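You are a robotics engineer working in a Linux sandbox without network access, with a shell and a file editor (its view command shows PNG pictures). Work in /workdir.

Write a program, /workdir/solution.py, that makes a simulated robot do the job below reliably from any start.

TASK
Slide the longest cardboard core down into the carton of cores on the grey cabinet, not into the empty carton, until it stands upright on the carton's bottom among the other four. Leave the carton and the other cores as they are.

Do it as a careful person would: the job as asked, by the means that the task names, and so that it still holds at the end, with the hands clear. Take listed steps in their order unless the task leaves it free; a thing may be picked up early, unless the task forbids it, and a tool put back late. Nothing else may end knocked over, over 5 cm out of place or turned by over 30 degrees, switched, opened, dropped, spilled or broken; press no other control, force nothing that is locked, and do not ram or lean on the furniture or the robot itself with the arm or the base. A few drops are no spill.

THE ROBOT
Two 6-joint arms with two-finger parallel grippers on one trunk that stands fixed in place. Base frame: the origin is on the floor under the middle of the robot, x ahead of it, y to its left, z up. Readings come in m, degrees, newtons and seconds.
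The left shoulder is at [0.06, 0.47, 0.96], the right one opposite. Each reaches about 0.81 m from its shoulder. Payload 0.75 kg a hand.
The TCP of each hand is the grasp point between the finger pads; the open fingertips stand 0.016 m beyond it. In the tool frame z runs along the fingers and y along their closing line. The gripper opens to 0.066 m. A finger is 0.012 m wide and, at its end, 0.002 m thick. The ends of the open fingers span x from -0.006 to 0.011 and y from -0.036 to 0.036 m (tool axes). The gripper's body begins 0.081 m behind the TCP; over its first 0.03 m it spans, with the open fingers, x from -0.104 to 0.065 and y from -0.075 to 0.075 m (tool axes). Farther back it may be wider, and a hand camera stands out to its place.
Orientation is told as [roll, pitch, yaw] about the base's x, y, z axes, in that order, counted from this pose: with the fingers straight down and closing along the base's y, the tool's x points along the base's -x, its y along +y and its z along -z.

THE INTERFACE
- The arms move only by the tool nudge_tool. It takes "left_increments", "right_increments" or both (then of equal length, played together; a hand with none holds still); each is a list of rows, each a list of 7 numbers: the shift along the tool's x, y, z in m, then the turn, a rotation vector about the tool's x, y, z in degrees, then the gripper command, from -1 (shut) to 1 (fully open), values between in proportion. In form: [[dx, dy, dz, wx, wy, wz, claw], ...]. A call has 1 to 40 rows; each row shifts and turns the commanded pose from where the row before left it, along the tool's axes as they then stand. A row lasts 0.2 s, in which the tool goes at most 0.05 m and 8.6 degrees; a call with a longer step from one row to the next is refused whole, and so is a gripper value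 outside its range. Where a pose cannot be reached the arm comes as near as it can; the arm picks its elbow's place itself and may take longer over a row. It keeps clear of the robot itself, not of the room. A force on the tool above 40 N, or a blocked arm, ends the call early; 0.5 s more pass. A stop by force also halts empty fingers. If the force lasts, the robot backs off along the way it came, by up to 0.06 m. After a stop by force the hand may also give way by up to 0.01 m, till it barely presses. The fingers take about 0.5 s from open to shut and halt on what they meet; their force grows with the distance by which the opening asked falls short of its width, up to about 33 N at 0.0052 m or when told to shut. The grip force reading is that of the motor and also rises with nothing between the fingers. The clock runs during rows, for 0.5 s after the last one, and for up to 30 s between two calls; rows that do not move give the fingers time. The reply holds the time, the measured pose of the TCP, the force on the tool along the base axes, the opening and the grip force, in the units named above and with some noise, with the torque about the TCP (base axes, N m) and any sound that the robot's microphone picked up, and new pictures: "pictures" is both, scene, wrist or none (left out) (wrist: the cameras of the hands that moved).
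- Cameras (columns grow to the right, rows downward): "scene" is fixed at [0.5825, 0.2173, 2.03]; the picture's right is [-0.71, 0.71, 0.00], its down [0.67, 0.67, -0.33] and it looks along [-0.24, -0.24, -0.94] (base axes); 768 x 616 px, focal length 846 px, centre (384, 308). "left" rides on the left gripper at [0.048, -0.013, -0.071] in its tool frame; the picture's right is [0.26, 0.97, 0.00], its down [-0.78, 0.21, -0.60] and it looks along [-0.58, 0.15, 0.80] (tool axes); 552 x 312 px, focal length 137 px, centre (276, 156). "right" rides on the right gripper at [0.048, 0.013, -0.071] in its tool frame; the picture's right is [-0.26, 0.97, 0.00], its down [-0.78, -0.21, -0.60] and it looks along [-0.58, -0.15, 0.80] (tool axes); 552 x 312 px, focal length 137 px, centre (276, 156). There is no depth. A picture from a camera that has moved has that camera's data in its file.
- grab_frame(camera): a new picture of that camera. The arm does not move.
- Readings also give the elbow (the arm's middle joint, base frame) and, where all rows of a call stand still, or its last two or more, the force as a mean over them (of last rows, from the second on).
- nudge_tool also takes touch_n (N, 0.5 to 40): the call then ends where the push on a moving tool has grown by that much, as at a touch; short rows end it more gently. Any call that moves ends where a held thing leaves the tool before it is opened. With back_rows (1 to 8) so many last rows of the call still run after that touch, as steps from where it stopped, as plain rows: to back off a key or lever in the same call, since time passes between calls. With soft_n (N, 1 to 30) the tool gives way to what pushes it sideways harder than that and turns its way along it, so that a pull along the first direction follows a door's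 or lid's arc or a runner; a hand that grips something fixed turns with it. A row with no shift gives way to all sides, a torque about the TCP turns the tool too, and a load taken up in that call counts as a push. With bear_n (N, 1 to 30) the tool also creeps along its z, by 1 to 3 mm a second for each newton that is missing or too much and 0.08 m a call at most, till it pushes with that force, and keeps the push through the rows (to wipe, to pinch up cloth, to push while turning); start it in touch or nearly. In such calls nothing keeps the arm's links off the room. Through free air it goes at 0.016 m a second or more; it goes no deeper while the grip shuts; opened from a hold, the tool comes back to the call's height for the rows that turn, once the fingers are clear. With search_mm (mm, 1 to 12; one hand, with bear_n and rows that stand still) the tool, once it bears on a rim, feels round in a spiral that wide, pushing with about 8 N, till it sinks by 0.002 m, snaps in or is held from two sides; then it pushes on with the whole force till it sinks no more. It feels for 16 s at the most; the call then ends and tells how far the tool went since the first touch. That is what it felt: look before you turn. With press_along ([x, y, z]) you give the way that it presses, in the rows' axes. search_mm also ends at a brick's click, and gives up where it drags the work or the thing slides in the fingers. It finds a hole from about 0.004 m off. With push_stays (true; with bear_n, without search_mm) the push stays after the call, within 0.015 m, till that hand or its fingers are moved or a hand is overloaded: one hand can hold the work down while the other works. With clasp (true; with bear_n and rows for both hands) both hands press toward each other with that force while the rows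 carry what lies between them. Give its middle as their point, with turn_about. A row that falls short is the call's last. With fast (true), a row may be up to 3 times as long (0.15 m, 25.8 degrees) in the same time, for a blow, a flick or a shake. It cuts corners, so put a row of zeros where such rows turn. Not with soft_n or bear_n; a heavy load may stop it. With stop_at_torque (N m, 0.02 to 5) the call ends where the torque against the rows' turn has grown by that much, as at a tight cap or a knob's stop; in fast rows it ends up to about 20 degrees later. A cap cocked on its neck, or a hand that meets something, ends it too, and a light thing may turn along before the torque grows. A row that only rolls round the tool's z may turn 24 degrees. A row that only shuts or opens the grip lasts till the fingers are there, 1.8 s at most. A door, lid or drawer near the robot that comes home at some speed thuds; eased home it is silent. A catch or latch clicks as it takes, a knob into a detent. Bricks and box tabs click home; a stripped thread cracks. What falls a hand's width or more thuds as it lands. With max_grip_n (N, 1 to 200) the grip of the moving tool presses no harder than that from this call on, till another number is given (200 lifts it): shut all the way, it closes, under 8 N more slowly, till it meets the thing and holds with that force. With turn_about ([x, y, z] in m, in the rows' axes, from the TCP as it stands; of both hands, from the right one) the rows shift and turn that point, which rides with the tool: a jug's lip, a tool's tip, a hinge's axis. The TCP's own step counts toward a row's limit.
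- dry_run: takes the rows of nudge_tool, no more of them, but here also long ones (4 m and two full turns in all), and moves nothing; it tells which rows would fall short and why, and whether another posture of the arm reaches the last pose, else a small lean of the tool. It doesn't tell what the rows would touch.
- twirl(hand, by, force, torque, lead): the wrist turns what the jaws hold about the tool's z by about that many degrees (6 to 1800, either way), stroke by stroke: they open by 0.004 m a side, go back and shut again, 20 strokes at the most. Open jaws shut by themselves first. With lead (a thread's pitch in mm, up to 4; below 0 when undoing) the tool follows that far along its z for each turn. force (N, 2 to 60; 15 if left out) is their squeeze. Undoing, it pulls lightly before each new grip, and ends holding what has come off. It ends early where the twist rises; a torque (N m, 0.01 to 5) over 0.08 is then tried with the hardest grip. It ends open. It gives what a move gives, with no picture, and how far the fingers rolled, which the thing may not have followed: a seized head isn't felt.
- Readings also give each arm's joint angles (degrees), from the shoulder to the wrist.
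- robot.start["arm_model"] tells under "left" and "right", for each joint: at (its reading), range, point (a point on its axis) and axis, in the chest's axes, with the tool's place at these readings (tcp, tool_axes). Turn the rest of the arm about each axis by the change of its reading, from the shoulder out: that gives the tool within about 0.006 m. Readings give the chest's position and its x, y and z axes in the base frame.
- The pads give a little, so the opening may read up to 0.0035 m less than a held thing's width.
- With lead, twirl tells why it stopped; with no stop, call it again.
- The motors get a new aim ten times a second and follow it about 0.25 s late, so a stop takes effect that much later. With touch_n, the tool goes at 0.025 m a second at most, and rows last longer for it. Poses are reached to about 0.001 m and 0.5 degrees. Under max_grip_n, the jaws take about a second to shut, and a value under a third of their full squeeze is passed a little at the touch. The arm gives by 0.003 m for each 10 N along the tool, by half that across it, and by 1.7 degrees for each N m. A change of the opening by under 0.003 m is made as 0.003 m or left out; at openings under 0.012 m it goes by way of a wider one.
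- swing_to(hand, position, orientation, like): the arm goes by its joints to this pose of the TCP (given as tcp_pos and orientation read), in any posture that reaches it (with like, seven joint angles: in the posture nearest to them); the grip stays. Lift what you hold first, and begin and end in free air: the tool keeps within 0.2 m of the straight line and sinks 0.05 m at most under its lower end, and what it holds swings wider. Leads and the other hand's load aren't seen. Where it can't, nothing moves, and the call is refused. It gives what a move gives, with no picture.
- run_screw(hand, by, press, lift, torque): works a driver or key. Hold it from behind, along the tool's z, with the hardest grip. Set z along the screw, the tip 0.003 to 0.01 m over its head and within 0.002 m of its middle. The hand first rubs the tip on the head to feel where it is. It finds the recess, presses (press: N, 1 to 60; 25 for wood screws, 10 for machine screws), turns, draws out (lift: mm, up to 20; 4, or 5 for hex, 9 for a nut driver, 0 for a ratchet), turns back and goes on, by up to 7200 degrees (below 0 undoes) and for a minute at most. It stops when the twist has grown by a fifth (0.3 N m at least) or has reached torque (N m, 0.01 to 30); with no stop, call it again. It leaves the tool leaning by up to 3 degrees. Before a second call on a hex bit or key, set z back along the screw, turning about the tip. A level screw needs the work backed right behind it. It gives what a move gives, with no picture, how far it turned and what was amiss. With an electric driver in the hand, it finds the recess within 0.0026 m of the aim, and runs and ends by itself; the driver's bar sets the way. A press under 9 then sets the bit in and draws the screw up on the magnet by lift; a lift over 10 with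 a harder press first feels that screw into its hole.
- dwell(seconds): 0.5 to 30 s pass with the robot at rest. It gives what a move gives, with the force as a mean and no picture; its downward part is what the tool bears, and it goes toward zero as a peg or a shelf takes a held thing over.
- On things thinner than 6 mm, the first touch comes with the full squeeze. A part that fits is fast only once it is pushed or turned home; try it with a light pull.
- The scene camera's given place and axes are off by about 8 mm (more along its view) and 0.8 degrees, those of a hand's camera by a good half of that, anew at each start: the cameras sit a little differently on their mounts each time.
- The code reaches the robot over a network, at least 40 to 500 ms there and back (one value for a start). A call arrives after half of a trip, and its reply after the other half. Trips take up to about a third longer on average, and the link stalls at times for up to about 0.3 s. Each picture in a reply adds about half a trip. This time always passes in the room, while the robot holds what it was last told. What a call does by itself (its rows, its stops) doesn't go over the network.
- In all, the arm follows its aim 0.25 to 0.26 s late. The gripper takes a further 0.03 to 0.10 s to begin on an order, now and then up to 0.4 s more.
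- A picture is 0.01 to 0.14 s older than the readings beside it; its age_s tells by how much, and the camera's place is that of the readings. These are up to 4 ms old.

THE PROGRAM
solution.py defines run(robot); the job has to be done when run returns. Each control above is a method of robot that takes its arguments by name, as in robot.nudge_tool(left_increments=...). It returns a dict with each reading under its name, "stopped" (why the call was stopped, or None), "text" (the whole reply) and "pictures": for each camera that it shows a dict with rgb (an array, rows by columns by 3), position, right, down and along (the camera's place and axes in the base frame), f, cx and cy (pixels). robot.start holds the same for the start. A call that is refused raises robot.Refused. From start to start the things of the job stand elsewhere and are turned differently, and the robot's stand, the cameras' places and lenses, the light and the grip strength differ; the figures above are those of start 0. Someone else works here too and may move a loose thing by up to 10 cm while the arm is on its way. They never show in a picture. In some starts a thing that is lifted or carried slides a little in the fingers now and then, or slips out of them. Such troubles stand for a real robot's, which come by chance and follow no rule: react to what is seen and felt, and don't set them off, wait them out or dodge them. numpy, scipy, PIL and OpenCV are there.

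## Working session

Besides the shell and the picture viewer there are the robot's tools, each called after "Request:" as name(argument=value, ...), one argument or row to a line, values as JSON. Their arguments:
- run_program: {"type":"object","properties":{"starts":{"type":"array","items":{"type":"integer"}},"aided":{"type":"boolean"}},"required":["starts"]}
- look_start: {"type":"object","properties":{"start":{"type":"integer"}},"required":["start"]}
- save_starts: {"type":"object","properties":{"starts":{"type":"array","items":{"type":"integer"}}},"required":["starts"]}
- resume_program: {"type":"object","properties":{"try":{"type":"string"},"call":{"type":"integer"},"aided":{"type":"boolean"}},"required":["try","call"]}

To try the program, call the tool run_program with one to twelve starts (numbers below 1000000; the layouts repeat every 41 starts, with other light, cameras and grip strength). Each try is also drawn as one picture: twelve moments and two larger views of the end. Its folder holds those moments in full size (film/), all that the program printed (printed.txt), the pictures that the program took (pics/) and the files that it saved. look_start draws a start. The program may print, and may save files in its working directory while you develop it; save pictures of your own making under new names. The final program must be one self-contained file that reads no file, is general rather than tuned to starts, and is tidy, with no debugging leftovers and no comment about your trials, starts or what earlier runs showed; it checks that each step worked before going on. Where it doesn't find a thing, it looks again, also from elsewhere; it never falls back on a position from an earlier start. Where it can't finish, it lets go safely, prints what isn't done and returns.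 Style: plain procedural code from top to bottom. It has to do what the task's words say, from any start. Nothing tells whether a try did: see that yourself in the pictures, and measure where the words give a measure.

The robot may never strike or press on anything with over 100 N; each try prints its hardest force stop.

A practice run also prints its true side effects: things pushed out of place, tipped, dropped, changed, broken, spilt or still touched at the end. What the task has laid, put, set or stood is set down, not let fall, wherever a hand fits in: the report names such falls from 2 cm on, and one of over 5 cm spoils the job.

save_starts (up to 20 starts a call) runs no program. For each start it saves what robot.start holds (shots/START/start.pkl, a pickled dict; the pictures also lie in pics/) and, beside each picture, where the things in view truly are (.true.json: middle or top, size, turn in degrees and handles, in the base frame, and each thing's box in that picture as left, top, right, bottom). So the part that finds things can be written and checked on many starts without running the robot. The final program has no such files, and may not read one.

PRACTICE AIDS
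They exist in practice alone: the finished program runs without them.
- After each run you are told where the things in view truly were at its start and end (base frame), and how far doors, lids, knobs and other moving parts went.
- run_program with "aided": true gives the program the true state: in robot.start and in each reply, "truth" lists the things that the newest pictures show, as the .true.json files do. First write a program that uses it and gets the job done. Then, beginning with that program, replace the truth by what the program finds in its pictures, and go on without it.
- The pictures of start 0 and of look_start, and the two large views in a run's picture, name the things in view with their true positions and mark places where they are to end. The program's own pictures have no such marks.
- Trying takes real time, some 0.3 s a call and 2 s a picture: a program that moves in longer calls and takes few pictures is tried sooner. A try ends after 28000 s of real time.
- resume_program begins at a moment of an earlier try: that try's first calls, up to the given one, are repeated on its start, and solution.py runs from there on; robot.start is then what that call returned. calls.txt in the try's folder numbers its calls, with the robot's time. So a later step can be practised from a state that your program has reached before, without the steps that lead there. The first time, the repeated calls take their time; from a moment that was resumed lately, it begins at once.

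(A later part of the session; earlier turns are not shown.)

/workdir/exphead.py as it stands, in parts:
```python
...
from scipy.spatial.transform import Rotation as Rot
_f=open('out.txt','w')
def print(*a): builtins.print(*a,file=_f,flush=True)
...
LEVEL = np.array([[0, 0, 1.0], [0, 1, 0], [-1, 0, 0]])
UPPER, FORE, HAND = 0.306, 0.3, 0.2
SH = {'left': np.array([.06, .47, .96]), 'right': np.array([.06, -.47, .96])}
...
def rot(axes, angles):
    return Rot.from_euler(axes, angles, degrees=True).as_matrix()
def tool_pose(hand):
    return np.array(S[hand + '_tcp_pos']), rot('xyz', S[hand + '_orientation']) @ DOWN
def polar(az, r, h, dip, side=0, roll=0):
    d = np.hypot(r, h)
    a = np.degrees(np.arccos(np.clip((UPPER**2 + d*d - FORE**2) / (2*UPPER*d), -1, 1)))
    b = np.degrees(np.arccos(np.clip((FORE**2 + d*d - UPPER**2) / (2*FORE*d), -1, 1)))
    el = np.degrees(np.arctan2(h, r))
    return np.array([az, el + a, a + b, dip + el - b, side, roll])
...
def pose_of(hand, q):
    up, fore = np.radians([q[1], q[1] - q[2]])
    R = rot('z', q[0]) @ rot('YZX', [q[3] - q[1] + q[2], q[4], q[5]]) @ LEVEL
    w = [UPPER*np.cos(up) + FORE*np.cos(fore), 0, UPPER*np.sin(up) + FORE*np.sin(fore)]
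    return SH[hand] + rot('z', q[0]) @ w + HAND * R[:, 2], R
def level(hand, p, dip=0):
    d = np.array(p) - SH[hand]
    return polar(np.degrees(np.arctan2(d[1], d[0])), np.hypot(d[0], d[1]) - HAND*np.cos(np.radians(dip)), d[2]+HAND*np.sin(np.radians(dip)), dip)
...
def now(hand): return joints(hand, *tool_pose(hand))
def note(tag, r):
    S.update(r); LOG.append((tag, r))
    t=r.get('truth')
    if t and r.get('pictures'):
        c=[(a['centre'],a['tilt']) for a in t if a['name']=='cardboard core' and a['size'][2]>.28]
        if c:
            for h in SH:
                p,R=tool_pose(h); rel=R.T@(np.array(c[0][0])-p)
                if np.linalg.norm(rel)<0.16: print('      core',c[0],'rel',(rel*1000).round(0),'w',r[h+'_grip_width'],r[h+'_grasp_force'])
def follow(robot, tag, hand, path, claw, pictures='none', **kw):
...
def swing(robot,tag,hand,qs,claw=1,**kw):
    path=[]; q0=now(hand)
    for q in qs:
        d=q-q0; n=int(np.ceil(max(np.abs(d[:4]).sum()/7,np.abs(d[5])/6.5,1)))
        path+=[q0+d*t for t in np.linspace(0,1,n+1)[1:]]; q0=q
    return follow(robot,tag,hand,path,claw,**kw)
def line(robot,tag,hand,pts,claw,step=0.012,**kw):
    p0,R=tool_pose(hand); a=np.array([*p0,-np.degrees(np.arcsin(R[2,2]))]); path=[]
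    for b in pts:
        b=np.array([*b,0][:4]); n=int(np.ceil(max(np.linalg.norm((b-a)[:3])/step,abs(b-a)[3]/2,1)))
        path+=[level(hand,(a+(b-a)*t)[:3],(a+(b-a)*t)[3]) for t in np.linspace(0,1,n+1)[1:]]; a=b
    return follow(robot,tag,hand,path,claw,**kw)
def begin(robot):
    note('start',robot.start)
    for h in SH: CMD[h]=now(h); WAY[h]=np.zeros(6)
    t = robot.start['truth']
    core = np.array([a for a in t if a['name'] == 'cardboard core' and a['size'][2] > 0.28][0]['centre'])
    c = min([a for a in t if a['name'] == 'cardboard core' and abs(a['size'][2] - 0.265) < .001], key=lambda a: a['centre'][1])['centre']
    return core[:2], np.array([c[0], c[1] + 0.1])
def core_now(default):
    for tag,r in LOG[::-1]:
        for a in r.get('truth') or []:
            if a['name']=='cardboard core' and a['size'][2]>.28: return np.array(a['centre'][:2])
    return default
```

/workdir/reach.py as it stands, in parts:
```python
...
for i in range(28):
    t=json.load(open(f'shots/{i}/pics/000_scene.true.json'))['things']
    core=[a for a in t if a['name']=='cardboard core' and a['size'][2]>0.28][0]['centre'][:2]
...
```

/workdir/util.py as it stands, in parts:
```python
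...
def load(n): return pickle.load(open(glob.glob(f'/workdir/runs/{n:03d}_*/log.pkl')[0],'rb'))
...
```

View /workdir/viz/a.png

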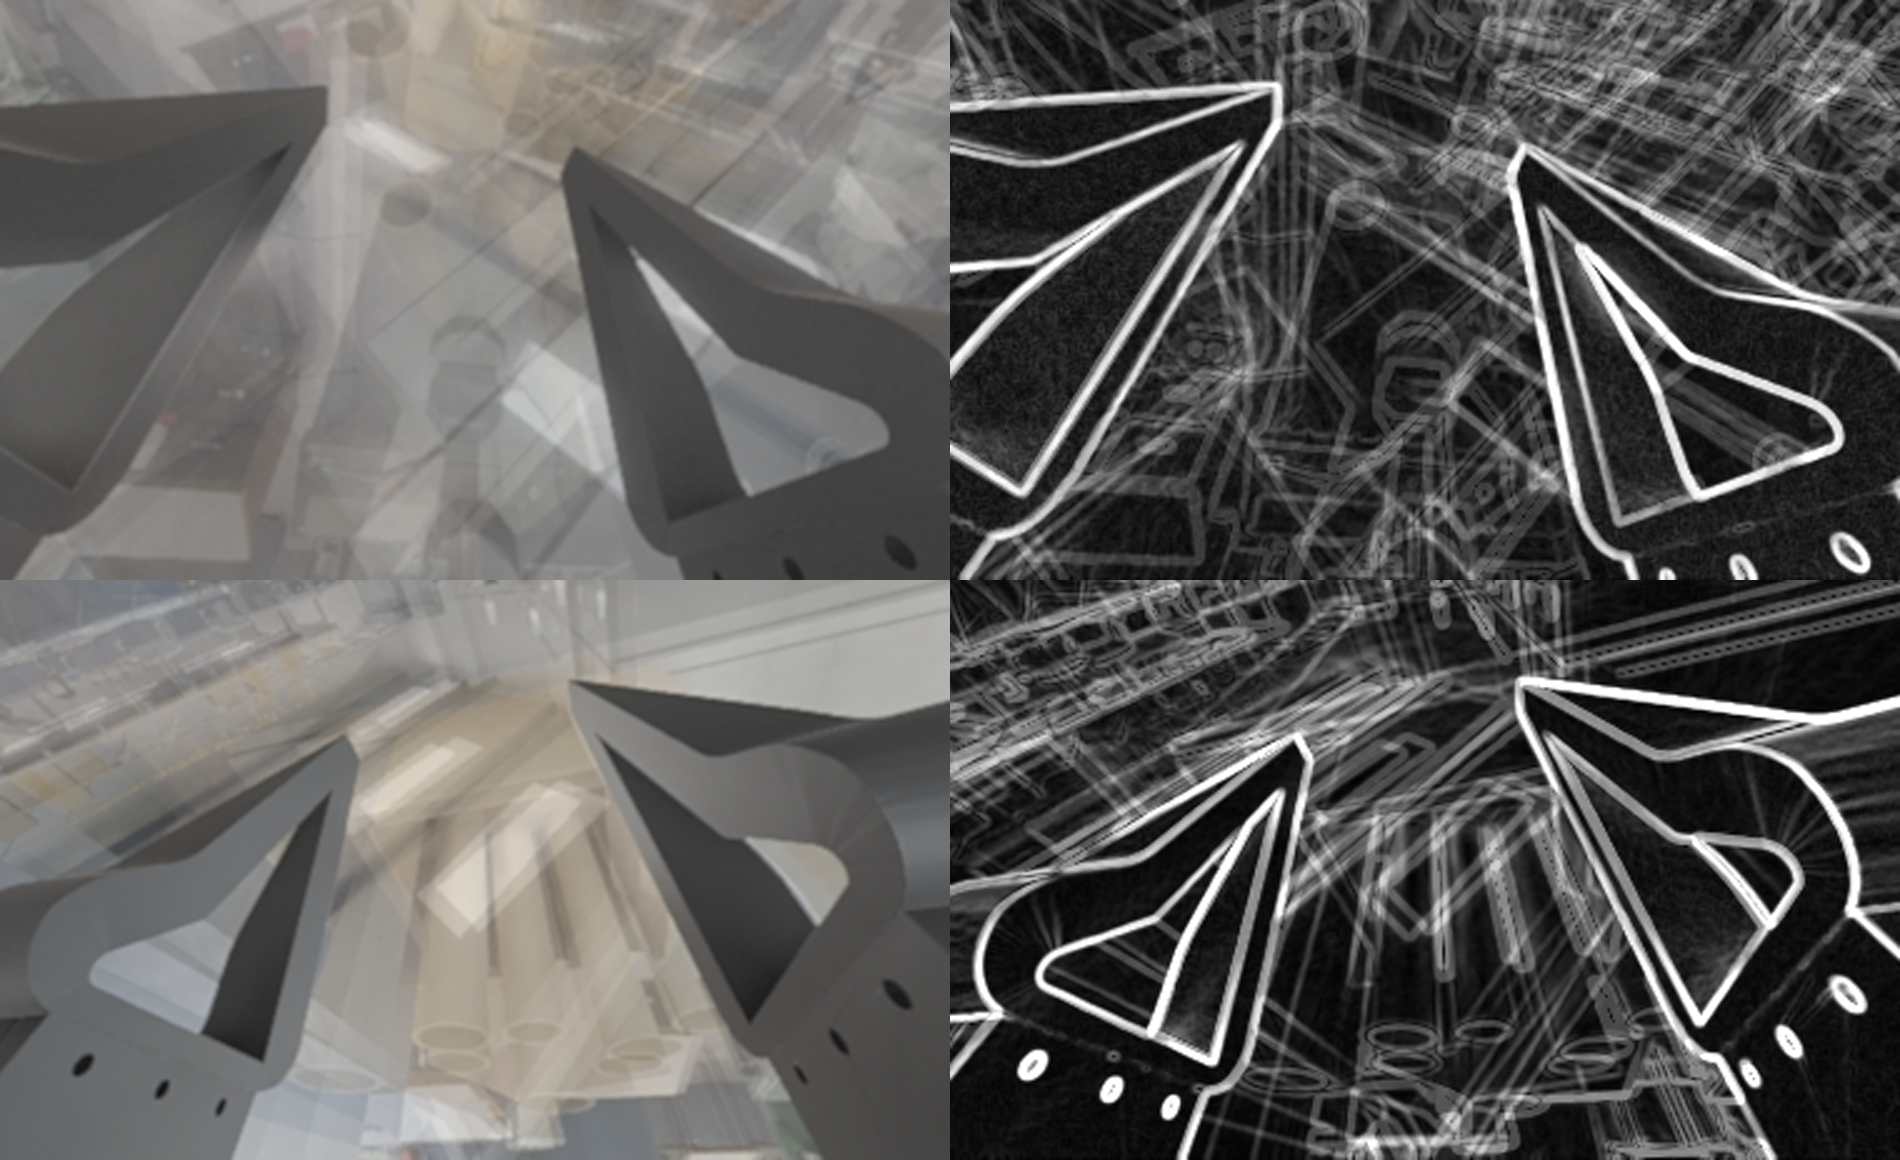

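```bash
cd /workdir
cat > plan.py <<'E'
RADIUS, LENGTH, TABLE = 0.028, 0.29, 0.95
CARTON = np.array([0.28, 0.24, 0.17]); RIM = TABLE + CARTON[2]; FLOOR = TABLE + 0.004
STRETCH = 0.58
HAND_POINTS = np.array([[x, s * y, z] for s in (-1, 1) for x, y, z in (
    (0.006, 0.036, 0.016), (0.012, 0.05, -0.015), (0.02, 0.07, -0.045), (0.03, 0.075, -0.08), (0.03, 0.075, -0.11),
    (0.03, 0.04, -0.095), (0.065, 0.025, -0.07), (0.065, 0.025, -0.11), (0.04, 0.04, -0.14), (0.04, 0.04, -0.18), (0.04, 0.04, -0.22))])
def reach(hand, point, offset=(0, 0, 0), dip=0, side=0, roll=0):
    d = np.asarray(point) - SH[hand]
    ahead = rot('YZX', [dip, side, roll]) @ LEVEL @ np.add(offset, [0, 0, HAND])
    dist = np.hypot(d[0], d[1])
    az = np.degrees(np.arctan2(d[1], d[0]) - np.arcsin(ahead[1] / dist))
    return polar(az, np.sqrt(dist**2 - ahead[1]**2) - ahead[0], d[2] - ahead[2], dip, side, roll)
def stretch(q):
    return np.sqrt(UPPER**2 + FORE**2 + 2 * UPPER * FORE * np.cos(np.radians(q[2])))
def in_carton(carton, p):
    return (np.asarray(p)[..., :2] - carton[:2]) @ rot('z', carton[2])[:2, :2]
def gap_to_cores(p, cores):
    d = p[:, None] - np.asarray(cores)
    side, over = np.hypot(d[..., 0], d[..., 1]) - RADIUS, d[..., 2]
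    return np.where(over > 0, np.hypot(np.maximum(side, 0), over), side).min(1)
def gap_to_walls(p, carton):
    d = np.abs(in_carton(carton, p)) - CARTON[:2] / 2
    side = np.where(d.max(1) > 0, np.linalg.norm(np.maximum(d, 0), axis=1), -d.max(1))
    return np.hypot(side, np.maximum(p[:, 2] - RIM, 0))
def arm_gap(hand, q, carton, cores):
    p, R = pose_of(hand, q)
    elbow = SH[hand] + rot('ZY', [q[0], -q[1]]) @ [UPPER, 0, 0]
    links = np.linspace(p - HAND * R[:, 2], elbow, 8)
    pts = np.vstack([p + HAND_POINTS @ R.T, links])
    size = np.r_[np.zeros(len(HAND_POINTS)), np.full(8, 0.035)]
    return (np.minimum(gap_to_cores(pts, cores), gap_to_walls(pts, carton) + 0.01) - size).min()
def load_gap(hand, q, foot, carton, cores):
    p, R = pose_of(hand, q)
    a = np.linspace(0, 2 * np.pi, 16, endpoint=False)
    skin = np.concatenate([foot * t + RADIUS * np.c_[0 * a, np.cos(a), np.sin(a)] for t in (1, 0.7, 0.4)])
    pts = p + skin @ R.T
    return np.minimum(gap_to_cores(pts, cores), gap_to_walls(pts, carton)).min()
def route(hand, stations, foot, step):
    path = []
    for a, b in zip(stations, stations[1:]):
        n = int(np.ceil(max(np.linalg.norm((b - a)[:3]) / step, np.abs(b - a)[3:].max() / 2.5, 1)))
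        path += [reach(hand, s[:3], foot, *s[3:]) for s in np.linspace(a, b, n + 1)[1:]]
    return path
def station(hand, point, foot, side=0):
    for dip in range(0, -25, -1):
        if stretch(reach(hand, point, foot, dip, side)) <= STRETCH: break
    return np.array([*point, dip, side, 0.0])
def best_place(hand, foot, carton, cores):
    best = (-1, None)
    for side in (0, -22, 22):
        for u in np.arange(-0.06, 0.061, 0.01):
            for v in np.arange(-0.06, 0.061, 0.01):
                point = np.array([*(carton[:2] + [u, v]), FLOOR])
                q = reach(hand, point, foot, 0, side)
                if stretch(q) > STRETCH: continue
                p, R = pose_of(hand, q)
                back = reach(hand, p - 0.06 * R[:, 2], side=side)
                gap = min(load_gap(hand, q, foot, carton, cores) - 0.008, arm_gap(hand, q, carton, cores), arm_gap(hand, back, carton, cores))
                value = min(gap, 0.025) - 0.15 * np.hypot(u, v) - 0.002 * (side != 0)
                if gap > 0.012 and value > best[0]: best = (value, np.array([*point, 0, side, 0]))
    return best[1]
def plan_insert(hand, xy, foot, carton, cores):
    place = best_place(hand, foot, carton, cores)
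    if place is None: return None
    high, side = RIM + 0.03, place[4]
    inward = SH[hand][:2] - xy; inward /= np.linalg.norm(inward)
    lifted = station(hand, [*(xy + 0.015 * inward), TABLE + 0.035], foot)
    best = None
    turn = rot('z', carton[2])[:2, :2]
    for k in (0, 1):
        for s in (-1, 1):
            for t in np.linspace(-1, 1, 5):
                normal = s * turn[:, k]
                gate = carton[:2] + normal * CARTON[k] / 2 + t * (CARTON[1 - k] / 2 - 0.06) * turn[:, 1 - k]
                outer, inner = gate + 0.06 * normal, gate - 0.06 * normal
                above = next(z for z in np.arange(high, FLOOR, -0.005) if stretch(reach(hand, [*place[:2], z], foot, 0, side)) <= STRETCH or z < FLOOR + 0.04)
                st = [lifted, station(hand, [*outer, high], foot), station(hand, [*inner, high], foot, side), station(hand, [*place[:2], above], foot, side), station(hand, [*place[:2], FLOOR + 0.03], foot, side)]
                cost = sum(np.linalg.norm((a - b)[:3]) for a, b in zip(st, st[1:])) + 0.03 * max(-a[3] for a in st)
                if best and cost >= best[0]: continue
                path = route(hand, st, foot, 0.02)
                if all(stretch(q) < STRETCH + 0.006 and min(arm_gap(hand, q, carton, cores), load_gap(hand, q, foot, carton, cores)) > 0.012 for q in path):
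                    best = (cost, st + [place])
    return best
def layout(box):
    return np.array([*box, 90.0]), np.array([[box[0]+u, box[1]+v, FLOOR+l] for u, v, l in ((0,-.1,.265),(.08,-.05,.24),(.08,.02,.265),(.08,.09,.24))])
E
cat > t_plan.py <<'E'
exec(open('exphead.py').read().replace("_f=open('out.txt','w')","import sys;_f=sys.stdout")); exec(open('plan.py').read())
import json,time
for i in range(28):
    t=json.load(open(f'shots/{i}/pics/000_scene.true.json'))['things']
    core=np.array([a for a in t if a['name']=='cardboard core' and a['size'][2]>0.28][0]['centre'][:2])
    c=min([a for a in t if a['name']=='cardboard core' and abs(a['size'][2]-0.265)<.001],key=lambda a:a['centre'][1])['centre']
    carton,cores=layout((c[0],c[1]+.1)); foot=np.array([.252,0,0]); out=[]; t0=time.time()
    for h in SH:
        q=reach(h,[*core,TABLE],foot)
        if stretch(q)>STRETCH: out.append(f'{h}: no pick'); continue
        g=arm_gap(h,q,carton,cores)
        p=plan_insert(h,core,foot,carton,cores)
        out.append(f'{h}: gap {g:.3f} '+('none' if p is None else f'cost {p[0]:.2f} tilt {[int(-s[3]) for s in p[1]]} off {((p[1][-1][:2]-carton[:2])*100).round()} side {p[1][-1][4]:.0f}'))
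    print(i,*out,f'{time.time()-t0:.1f}s')
E
python3 t_plan.py
```

```text
0 left: gap 0.142 cost 0.82 tilt [0, 0, 10, 3, 3, 0] off [-1.  3.] side 0 right: no pick 0.2s
1 left: gap 0.202 none right: gap 0.074 cost 0.65 tilt [0, 2, 0, 0, 0, 0] off [-2.  1.] side -22 0.3s
2 left: gap 0.122 cost 0.64 tilt [0, 0, 4, 0, 0, 0] off [-1.  0.] side 0 right: no pick 0.2s
3 left: gap 0.153 none right: gap 0.069 cost 0.63 tilt [0, 0, 0, 0, 0, 0] off [-2.  1.] side -22 0.3s
4 left: gap 0.097 cost 0.72 tilt [0, 0, 8, 3, 3, 0] off [-2.  0.] side 0 right: gap 0.028 cost 0.93 tilt [0, 14, 3, 0, 0, 0] off [-2.  3.] side -22 0.5s
5 left: gap 0.044 cost 0.97 tilt [0, 4, 16, 3, 3, 0] off [-4.  6.] side 0 right: no pick 0.1s
6 left: gap 0.091 cost 0.81 tilt [0, 1, 11, 3, 3, 0] off [-3.  2.] side 0 right: gap 0.031 cost 1.06 tilt [0, 19, 8, 0, 0, 0] off [-1.  3.] side -22 0.4s
7 left: gap 0.147 cost 0.54 tilt [0, 0, 0, 0, 0, 0] off [-1.  0.] side 0 right: no pick 0.3s
8 left: gap 0.103 cost 0.78 tilt [0, 0, 7, 3, 3, 0] off [-1.  0.] side 0 right: no pick 0.2s
9 left: gap 0.213 cost 0.79 tilt [0, 0, 8, 3, 2, 0] off [-2.  1.] side 0 right: no pick 0.2s
10 left: gap 0.169 cost 0.98 tilt [0, 3, 16, 3, 3, 0] off [-4.  6.] side 0 right: gap 0.052 cost 0.55 tilt [0, 0, 0, 0, 0, 0] off [-1.  3.] side -22 0.4s
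11 left: gap 0.150 cost 0.92 tilt [0, 1, 14, 3, 3, 0] off [-3.  5.] side 0 right: gap 0.054 cost 0.58 tilt [0, 1, 0, 0, 0, 0] off [-1.  3.] side -22 0.4s
12 left: gap 0.181 cost 1.01 tilt [0, 4, 17, 3, 3, 0] off [-6.  6.] side 0 right: gap 0.052 cost 0.54 tilt [0, 0, 0, 0, 0, 0] off [-3.  3.] side 0 0.4s
13 left: gap 0.099 none right: gap 0.047 cost 0.58 tilt [0, 1, 0, 0, 0, 0] off [-2.  1.] side -22 0.3s
14 left: gap 0.175 none right: gap 0.075 cost 0.66 tilt [0, 0, 0, 0, 0, 0] off [-2.  1.] side -22 0.3s
15 left: gap 0.088 cost 0.96 tilt [0, 4, 16, 3, 2, 0] off [-5.  6.] side 0 right: gap 0.026 cost 0.72 tilt [0, 6, 0, 0, 0, 0] off [-2.  2.] side -22 0.4s
16 left: gap 0.122 cost 0.92 tilt [0, 3, 14, 3, 3, 0] off [-2.  6.] side 0 right: no pick 0.1s
17 left: gap 0.190 cost 0.89 tilt [0, 0, 12, 3, 2, 0] off [-3.  4.] side 0 right: no pick 0.1s
18 left: gap 0.093 cost 0.59 tilt [0, 0, 3, 0, 0, 0] off [-1.  0.] side 0 right: no pick 0.2s
19 left: gap 0.121 cost 0.85 tilt [0, 1, 12, 3, 3, 0] off [-4.  3.] side 0 right: gap 0.059 cost 0.59 tilt [0, 0, 0, 0, 0, 0] off [-1.  3.] side -22 0.4s
20 left: gap 0.143 cost 0.75 tilt [0, 0, 7, 3, 2, 0] off [-1.  0.] side 0 right: no pick 0.2s
21 left: gap 0.216 cost 0.90 tilt [0, 0, 12, 3, 3, 0] off [-3.  3.] side 0 right: no pick 0.1s
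22 left: gap 0.091 cost 0.72 tilt [0, 0, 8, 3, 2, 0] off [-2.  0.] side 0 right: gap 0.027 cost 0.92 tilt [0, 14, 3, 0, 0, 0] off [-2.  3.] side -22 0.5s
23 left: gap 0.136 cost 0.68 tilt [0, 0, 6, 2, 1, 0] off [-1.  0.] side 0 right: no pick 0.2s
24 left: gap 0.192 cost 1.02 tilt [0, 5, 17, 3, 3, 0] off [-6.  6.] side 0 right: no pick 0.1s
25 left: gap 0.098 cost 0.79 tilt [0, 0, 10, 3, 3, 0] off [-2.  2.] side 0 right: gap 0.027 cost 0.56 tilt [0, 1, 0, 0, 0, 0] off [-2.  3.] side -22 0.4s
26 left: gap 0.116 none right: gap 0.056 cost 0.58 tilt [0, 0, 0, 0, 0, 0] off [-2.  2.] side -22 0.3s
27 left: gap 0.181 none right: gap 0.071 cost 0.61 tilt [0, 1, 0, 0, 0, 0] off [-1.  0.] side -22 0.3s
```

```bash
cd /workdir && cat exphead.py plan.py > solution.py; cat >> solution.py <<'E'
def long_core():
    for tag,r in LOG[::-1]:
        for a in r.get('truth') or []:
            if a['name']=='cardboard core' and a['size'][2]>.28: return a
def still(robot,tag,hand,claw,**kw):
    r=robot.nudge_tool(**{hand+'_increments':[[0]*6+[claw]]*3},**kw); note(tag+' '+hand,r); return r
def run(robot):
    try: job(robot)
    finally: pickle.dump(LOG,open('log.pkl','wb'))
def job(robot):
    core,box=begin(robot)
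    for hand,s,azs,dip in (('left',-1,(52,30),36),('right',1,(48,22),40)):
        q=now(hand)
        swing(robot,'up',hand,[q+[0,12,0,0,0,0],polar(q[0],0.2,0.5,20,0,q[5]),polar(s*azs[0],0.2,0.5,0,0,s*80)],pictures='wrist')
        swing(robot,'survey',hand,[polar(s*azs[0],0.2,0.535,dip,0,s*165)],pictures='wrist')
        still(robot,'half',hand,0,pictures='wrist'); still(robot,'closed',hand,-1,pictures='wrist')
        swing(robot,'survey',hand,[polar(s*azs[1],0.2,0.535,dip,0,s*165)],pictures='wrist')
        swing(robot,'park',hand,[polar(0,0.2,0.5,0,0,0)],pictures='wrist')
        still(robot,'half',hand,0,pictures='wrist'); still(robot,'closed',hand,-1,pictures='wrist'); still(robot,'opened',hand,1)
    note('scene',robot.grab_frame(camera='scene'))
    core=core_now(core); carton,cores=layout(box); foot=np.array([.252,0,0])
    plans=[(plan_insert(h,core,foot,carton,cores),h) for h in SH if stretch(reach(h,[*core,TABLE],foot))<STRETCH]
    hand=min([(p[0],h) for p,h in plans if p])[1]
    z=TABLE+foot[0]
    def at(back,zz=z):
        c=core_now(core); u=c-SH[hand][:2]; u/=np.linalg.norm(u); return [*(c-back*u),zz]
    swing(robot,'pre',hand,[level(hand,at(0.15,1.38))],pictures='both')
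    line(robot,'pre',hand,[at(0.13)],1,0.02,pictures='wrist')
    line(robot,'near',hand,[at(0.08)],1,0.01,pictures='wrist')
    line(robot,'near',hand,[at(0.045)],1,0.01,pictures='wrist')
    line(robot,'in',hand,[at(-0.003)],1,0.008,pictures='wrist')
    still(robot,'shut',hand,-1,max_grip_n=22,pictures='wrist')
    foot=np.array([tool_pose(hand)[0][2]-TABLE,0,-0.003]); core=core_now(core)
    st=plan_insert(hand,core,foot,carton,cores)[1]
    print([s.round(3).tolist() for s in st])
    a=np.array([*core,TABLE,0,0,0])
    for k,b in enumerate(st):
        r=follow(robot,f'leg{k}',hand,route(hand,[a,b],foot,0.012 if 0<k<5 else 0.005),-1,pictures='both'); a=b
        print('   true',long_core()['centre'],long_core()['tilt'],'want',(b[:3]+[0,0,.145]).round(3))
        if r['stopped'] or r[hand+'_grip_width']<0.03:
            builtins.print('lost',k,r['text'].split('\n')[-2:])
            note('lost',robot.dwell(seconds=2)); note('lost',robot.grab_frame(camera='scene')); return
    still(robot,'open',hand,1,pictures='wrist')
    p,R=tool_pose(hand); side=st[-1][4]
    follow(robot,'back',hand,route(hand,[np.array([*p,0,side,0]),np.array([*(p-0.06*R[:,2]),0,side,0]),np.array([*(p-0.08*R[:,2]+[0,0,0.17]),0,side,0])],np.zeros(3),0.015),1,pictures='both')
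    swing(robot,'survey',hand,[polar((-1 if hand=='left' else 1)*45,0.2,0.535,38,0,(-1 if hand=='left' else 1)*165)],pictures='both')
E
```

```text
(no output)
```

Request:
run_program(
  starts=[0,1,3,4,5,6,7,8],
  aided=true,
)

```text
start 0: the program ran to its end; ended at 108 s after 34 calls; force stops 0; side effects: none; picture: runs/008_start0/film.png
truly, at the start (base frame, m): cardboard core middle [0.5, 0.115, 1.095], turned 157.0 degrees; scrap carton top [0.442, -0.18, 0.954], turned 90.0 degrees; cardboard core middle [0.442, -0.28, 1.086], turned 90.0 degrees; tube carton middle [0.442, -0.18, 1.035], turned 90.0 degrees; cardboard core middle [0.522, -0.16, 1.086], turned 90.0 degrees; cardboard core middle [0.522, -0.09, 1.074], turned 90.0 degrees; cardboard core middle [0.522, -0.23, 1.074], turned 90.0 degrees
truly, at the end (base frame, m): cardboard core middle [0.407, -0.164, 1.099], turned 130.0 degrees; scrap carton top [0.442, -0.18, 0.954], turned 90.0 degrees; cardboard core middle [0.442, -0.28, 1.086], turned 90.0 degrees

start 1: the program ran to its end; ended at 94 s after 34 calls; force stops 0; side effects: none; picture: runs/008_start1/film.png
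truly, at the start (base frame, m): cardboard core middle [0.421, 0.123, 1.095], turned -10.0 degrees; scrap carton top [0.51, -0.23, 0.954], turned 90.0 degrees; cardboard core middle [0.51, -0.33, 1.086], turned 90.0 degrees; tube carton middle [0.51, -0.23, 1.035], turned 90.0 degrees; cardboard core middle [0.59, -0.28, 1.074], turned 90.0 degrees; cardboard core middle [0.59, -0.21, 1.086], turned 90.0 degrees; cardboard core middle [0.59, -0.14, 1.074], turned 90.0 degrees
truly, at the end (base frame, m): cardboard core middle [0.5, -0.21, 1.099], turned -51.0 degrees; cardboard core middle [0.51, -0.33, 1.086], turned 90.0 degrees; cardboard core middle [0.59, -0.21, 1.086], turned 90.0 degrees; tube carton middle [0.51, -0.23, 1.035], turned 90.0 degrees; cardboard core middle [0.59, -0.28, 1.074], turned 90.0 degrees; cardboard core middle [0.59, -0.14, 1.074], turned 90.0 degrees

start 3: the program ran to its end; ended at 105 s after 34 calls; force stops 0; side effects: none; picture: runs/008_start3/film.png
truly, at the start (base frame, m): cardboard core middle [0.415, 0.067, 1.095], turned 87.0 degrees; scrap carton top [0.56, -0.223, 0.954], turned 90.0 degrees; cardboard core middle [0.56, -0.323, 1.086], turned 90.0 degrees; tube carton middle [0.56, -0.223, 1.035], turned 90.0 degrees; cardboard core middle [0.64, -0.203, 1.086], turned 90.0 degrees; cardboard core middle [0.64, -0.133, 1.074], turned 90.0 degrees; cardboard core middle [0.64, -0.273, 1.074], turned 90.0 degrees
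truly, at the end (base frame, m): cardboard core middle [0.54, -0.208, 1.099], turned 44.0 degrees; cardboard core middle [0.56, -0.323, 1.086], turned 90.0 degrees; cardboard core middle [0.64, -0.203, 1.086], turned 90.0 degrees; tube carton middle [0.56, -0.223, 1.035], turned 90.0 degrees; cardboard core middle [0.64, -0.273, 1.074], turned 90.0 degrees

start 4: the program ran to its end; ended at 101 s after 34 calls; force stops 0; side effects: none; picture: runs/008_start4/film.png
truly, at the start (base frame, m): cardboard core middle [0.412, 0.108, 1.095], turned 52.0 degrees; scrap carton top [0.51, -0.111, 0.954], turned 90.0 degrees; cardboard core middle [0.51, -0.211, 1.086], turned 90.0 degrees; cardboard core middle [0.59, -0.161, 1.074], turned 90.0 degrees; tube carton middle [0.51, -0.111, 1.035], turned 90.0 degrees
truly, at the end (base frame, m): cardboard core middle [0.488, -0.109, 1.099], turned 44.0 degrees; scrap carton top [0.51, -0.111, 0.954], turned 90.0 degrees

start 5: the program ran to its end; ended at 98 s after 34 calls; force stops 0; side effects: none; picture: runs/008_start5/film.png
truly, at the start (base frame, m): cardboard core middle [0.634, 0.05, 1.095], turned -86.0 degrees; cardboard core middle [0.56, -0.249, 1.086], turned 90.0 degrees; tube carton middle [0.56, -0.149, 1.035], turned 90.0 degrees; cardboard core middle [0.64, -0.129, 1.086], turned 90.0 degrees; cardboard core middle [0.64, -0.199, 1.074], turned 90.0 degrees; cardboard core middle [0.64, -0.059, 1.074], turned 90.0 degrees
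truly, at the end (base frame, m): cardboard core middle [0.51, -0.092, 1.099], turned -102.0 degrees; cardboard core middle [0.56, -0.249, 1.086], turned 90.0 degrees

start 6: the program ran to its end; ended at 99 s after 34 calls; force stops 0; side effects: none; picture: runs/008_start6/film.png
truly, at the start (base frame, m): cardboard core middle [0.446, 0.101, 1.095], turned -57.0 degrees; cardboard core middle [0.56, -0.202, 1.086], turned 90.0 degrees
truly, at the end (base frame, m): cardboard core middle [0.538, -0.072, 1.099], turned -59.0 degrees

start 7: the program ran to its end; ended at 114 s after 34 calls; force stops 0; side effects: none; picture: runs/008_start7/film.png
truly, at the start (base frame, m): cardboard core middle [0.495, 0.227, 1.095], turned -150.0 degrees; scrap carton top [0.46, -0.074, 0.954], turned 90.0 degrees; cardboard core middle [0.46, -0.174, 1.086], turned 90.0 degrees; cardboard core middle [0.54, -0.124, 1.074], turned 90.0 degrees
truly, at the end (base frame, m): cardboard core middle [0.449, -0.083, 1.099], turned -176.0 degrees; scrap carton top [0.46, -0.074, 0.954], turned 90.0 degrees; cardboard core middle [0.54, 0.016, 1.074], turned 90.0 degrees

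start 8: the program ran to its end; ended at 108 s after 34 calls; force stops 0; side effects: none; picture: runs/008_start8/film.png
truly, at the start (base frame, m): cardboard core middle [0.648, 0.157, 1.095], turned 116.0 degrees; scrap carton top [0.51, -0.104, 0.954], turned 90.0 degrees; cardboard core middle [0.51, -0.204, 1.086], turned 90.0 degrees; cardboard core middle [0.59, -0.154, 1.074], turned 90.0 degrees; tube carton middle [0.51, -0.104, 1.035], turned 90.0 degrees
truly, at the end (base frame, m): cardboard core middle [0.481, -0.114, 1.099], turned 87.0 degrees; scrap carton top [0.51, -0.104, 0.954], turned 90.0 degrees; cardboard core middle [0.51, -0.204, 1.086], turned 90.0 degrees
```

```bash
cd /workdir && for d in runs/008_*; do echo $d; grep -A40 '^in ' $d/out.txt | grep -E 'core|reach|stop' | sed 's/  */ /g; s/core (\[[^]]*\],//; s/ w / /' | cut -c1-50 | tr '\n' '|'; echo; grep -h "reach\|stopped" $d/out.txt | cut -c1-200; done; grep -E '^(leg|back)' runs/008_start1/out.txt runs/008_start5/out.txt | cut -d: -f2 | sed 's/  */ /g'
```

```text
runs/008_start0
  2) rel [105. 2. 1.] 0.0659 0.0|  3) rel [105. 4. -4.] 0.051 19.1|  3) rel [105. 3. -4.] 0.051 18.2|  4) rel [105. -2. -7.] 0.0497 19.0|  14) rel [105. 1. -7.] 0.0497 18.6|  6) rel [105. 3. -7.] 0.0497 19.1|  6) rel [106. 3. -7.] 0.0497 19.1|  4) rel [105. 2. -7.] 0.0497 18.6|  2) rel [109. -1. -2.] 0.0659 0.1|
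runs/008_start1
  0) rel [105. 0. -4.] 0.0661 0.1|  1) rel [105. -0. -4.] 0.0511 19.1|  1) rel [106. -2. -3.] 0.0511 19.5|  3) rel [105. -0. -2.] 0.0511 19.1|  2) rel [104. -2. -1.] 0.0511 18.8|  2) rel [105. -1. -1.] 0.0511 18.7|  2) rel [101. -3. 1.] 0.0511 19.3|  2) rel [100. -4. 1.] 0.0511 19.0|  0) rel [108. -1. 5.] 0.0661 0.0|
runs/008_start3
  2) rel [105. -1. -2.] 0.0657 0.0|  3) rel [104. -5. -5.] 0.0513 18.7|  3) rel [103. -3. -4.] 0.0513 19.5|  3) rel [104. -2. -6.] 0.0513 19.2|  3) rel [108. -4. -5.] 0.0513 19.3|  3) rel [108. -4. -3.] 0.0513 19.5|  4) rel [106. -7. -2.] 0.0513 18.3|  3) rel [106. -7. -1.] 0.0513 19.2|  2) rel [107. -3. -1.] 0.0661 0.0|
runs/008_start4
  1) rel [103. 3. -2.] 0.0656 0.1|  2) rel [104. 8. -4.] 0.0517 18.3|  2) rel [105. 7. -5.] 0.0515 17.8|  2) rel [104. 5. -4.] 0.0515 18.3|  8) rel [103. 7. -5.] 0.0515 18.1|  4) rel [103. 5. -5.] 0.0515 17.8|  4) rel [102. 6. -5.] 0.0515 18.2|  2) rel [103. 6. -5.] 0.0515 18.4|  0) rel [111. 3. -3.] 0.066 0.0|
runs/008_start5
  0) rel [105. -1. -3.] 0.0659 0.1|  1) rel [104. -7. -3.] 0.0523 18.0|  1) rel [105. -6. -2.] 0.0523 18.7|  5) rel [105. -4. -2.] 0.0523 18.1|  16) rel [104. -6. -1.] 0.0523 18.3|  3) rel [105. -7. -2.] 0.0519 18.2|  3) rel [104. -7. -2.] 0.0519 17.9|  1) rel [104. -7. -2.] 0.0519 18.8|  0) rel [105. -3. 0.] 0.0659 0.1|
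runs/008_start6
  0) rel [105. -2. -3.] 0.0657 0.1|  0) rel [106. -3. -3.] 0.0521 19.7|  2) rel [119. 1. -1.] 0.0515 18.6|  3) rel [118. 1. 0.] 0.0515 19.0|  12) rel [119. -0. 1.] 0.0515 18.3|  5) rel [118. -0. 0.] 0.0515 19.0|  4) rel [119. 0. 1.] 0.0515 18.5|  3) rel [119. 0. -2.] 0.0515 18.4|  1) rel [120. 3. 3.] 0.066 0.1|
runs/008_start7
  0) rel [107. -1. -3.] 0.0655 0.2|  1) rel [108. -5. -3.] 0.0515 18.7|  1) rel [107. -3. -3.] 0.0515 18.8|  1) rel [108. -3. -2.] 0.0515 18.9|  1) rel [108. -2. -3.] 0.0515 18.2|  1) rel [108. -4. -2.] 0.0515 18.8|  1) rel [109. -4. -3.] 0.0515 18.7|  1) rel [108. -3. -2.] 0.0515 18.6|  0) rel [110. -0. -4.] 0.0659 0.0|
runs/008_start8
  0) rel [104. -1. -1.] 0.0658 0.0|  2) rel [104. -4. -2.] 0.0519 18.1|  2) rel [104. -5. -2.] 0.0519 18.6|  1) rel [106. -6. -1.] 0.0515 16.4|  8) rel [107. -9. -1.] 0.0508 17.7|  3) rel [107. -10. -2.] 0.0508 17.9|  2) rel [107. -10. -2.] 0.0508 17.8|  2) rel [107. -10. -2.] 0.0508 18.3|  0) rel [110. -12. 2.] 0.0658 0.1|
leg0 r 10 t 66.2 err [ 2.8 -0. -10.4] [ 0.2 -0.5 0.6 -0.3 -0.6 -0.5] F 10
leg1 r 21 t 71.0 err [-3.1 2.4 4.9] [ 0.3 0.3 -0.4 0.2 -0.3 -0.6] F 9
leg2 r 11 t 73.9 err [-2. -0. 2.5] [ 0.2 0.2 0.1 -0.4 -0.4 -0.3] F 23
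leg3 r 10 t 76.5 err [-1.2 -2.6 0.7] [-0.1 0.1 0.3 -0.6 -0.6 -0.2] F 6
leg4 r 16 t 80.3 err [-2.4 -2.6 4.9] [-0.3 0.4 -0.2 0.2 -0. -0.1] F 6
leg5 r 7 t 82.3 err [-1.3 -1.2 2.2] [-0.2 0.3 -0.1 0.4 0.2 0. ] F 6
back r 19 t 88.6 err [-2.5 1. 0.5] [ 0.4 0.4 0.4 -0.2 -0.7 -0.3] F 16
leg0 l 10 t 69.0 err [ 3.3 -0.2 -8.5] [-0. -0.7 -0.1 0.1 0. 0.3] F 10
leg1 l 20 t 73.9 err [-2.3 -0.9 2.8] [-0.2 0.5 0.5 -0.6 0.2 0.7] F 11
leg2 l 12 t 77.2 err [-2.9 -0.4 5.3] [-0. 0.2 -0.8 1. -0. 0.8] F 28
leg3 l 16 t 81.2 err [ 1.9 2. -5.2] [ 0.2 -0.4 0.3 -0.5 -0.1 0.5] F 29
leg4 l 1 t 82.2 err [-0. 0.8 2.3] [-0. -0.1 -0.5 0.3 0.3 0.6] F 31
leg5 l 8 t 84.7 err [-0.3 -0.5 0.1] [-0. 0.1 0.3 -0.3 -0.1 0.6] F 6
back l 20 t 91.3 err [-1.1 -1.9 3.1] [-0.3 -1.3 -3.1 1.7 0.5 0.4] F 10
```

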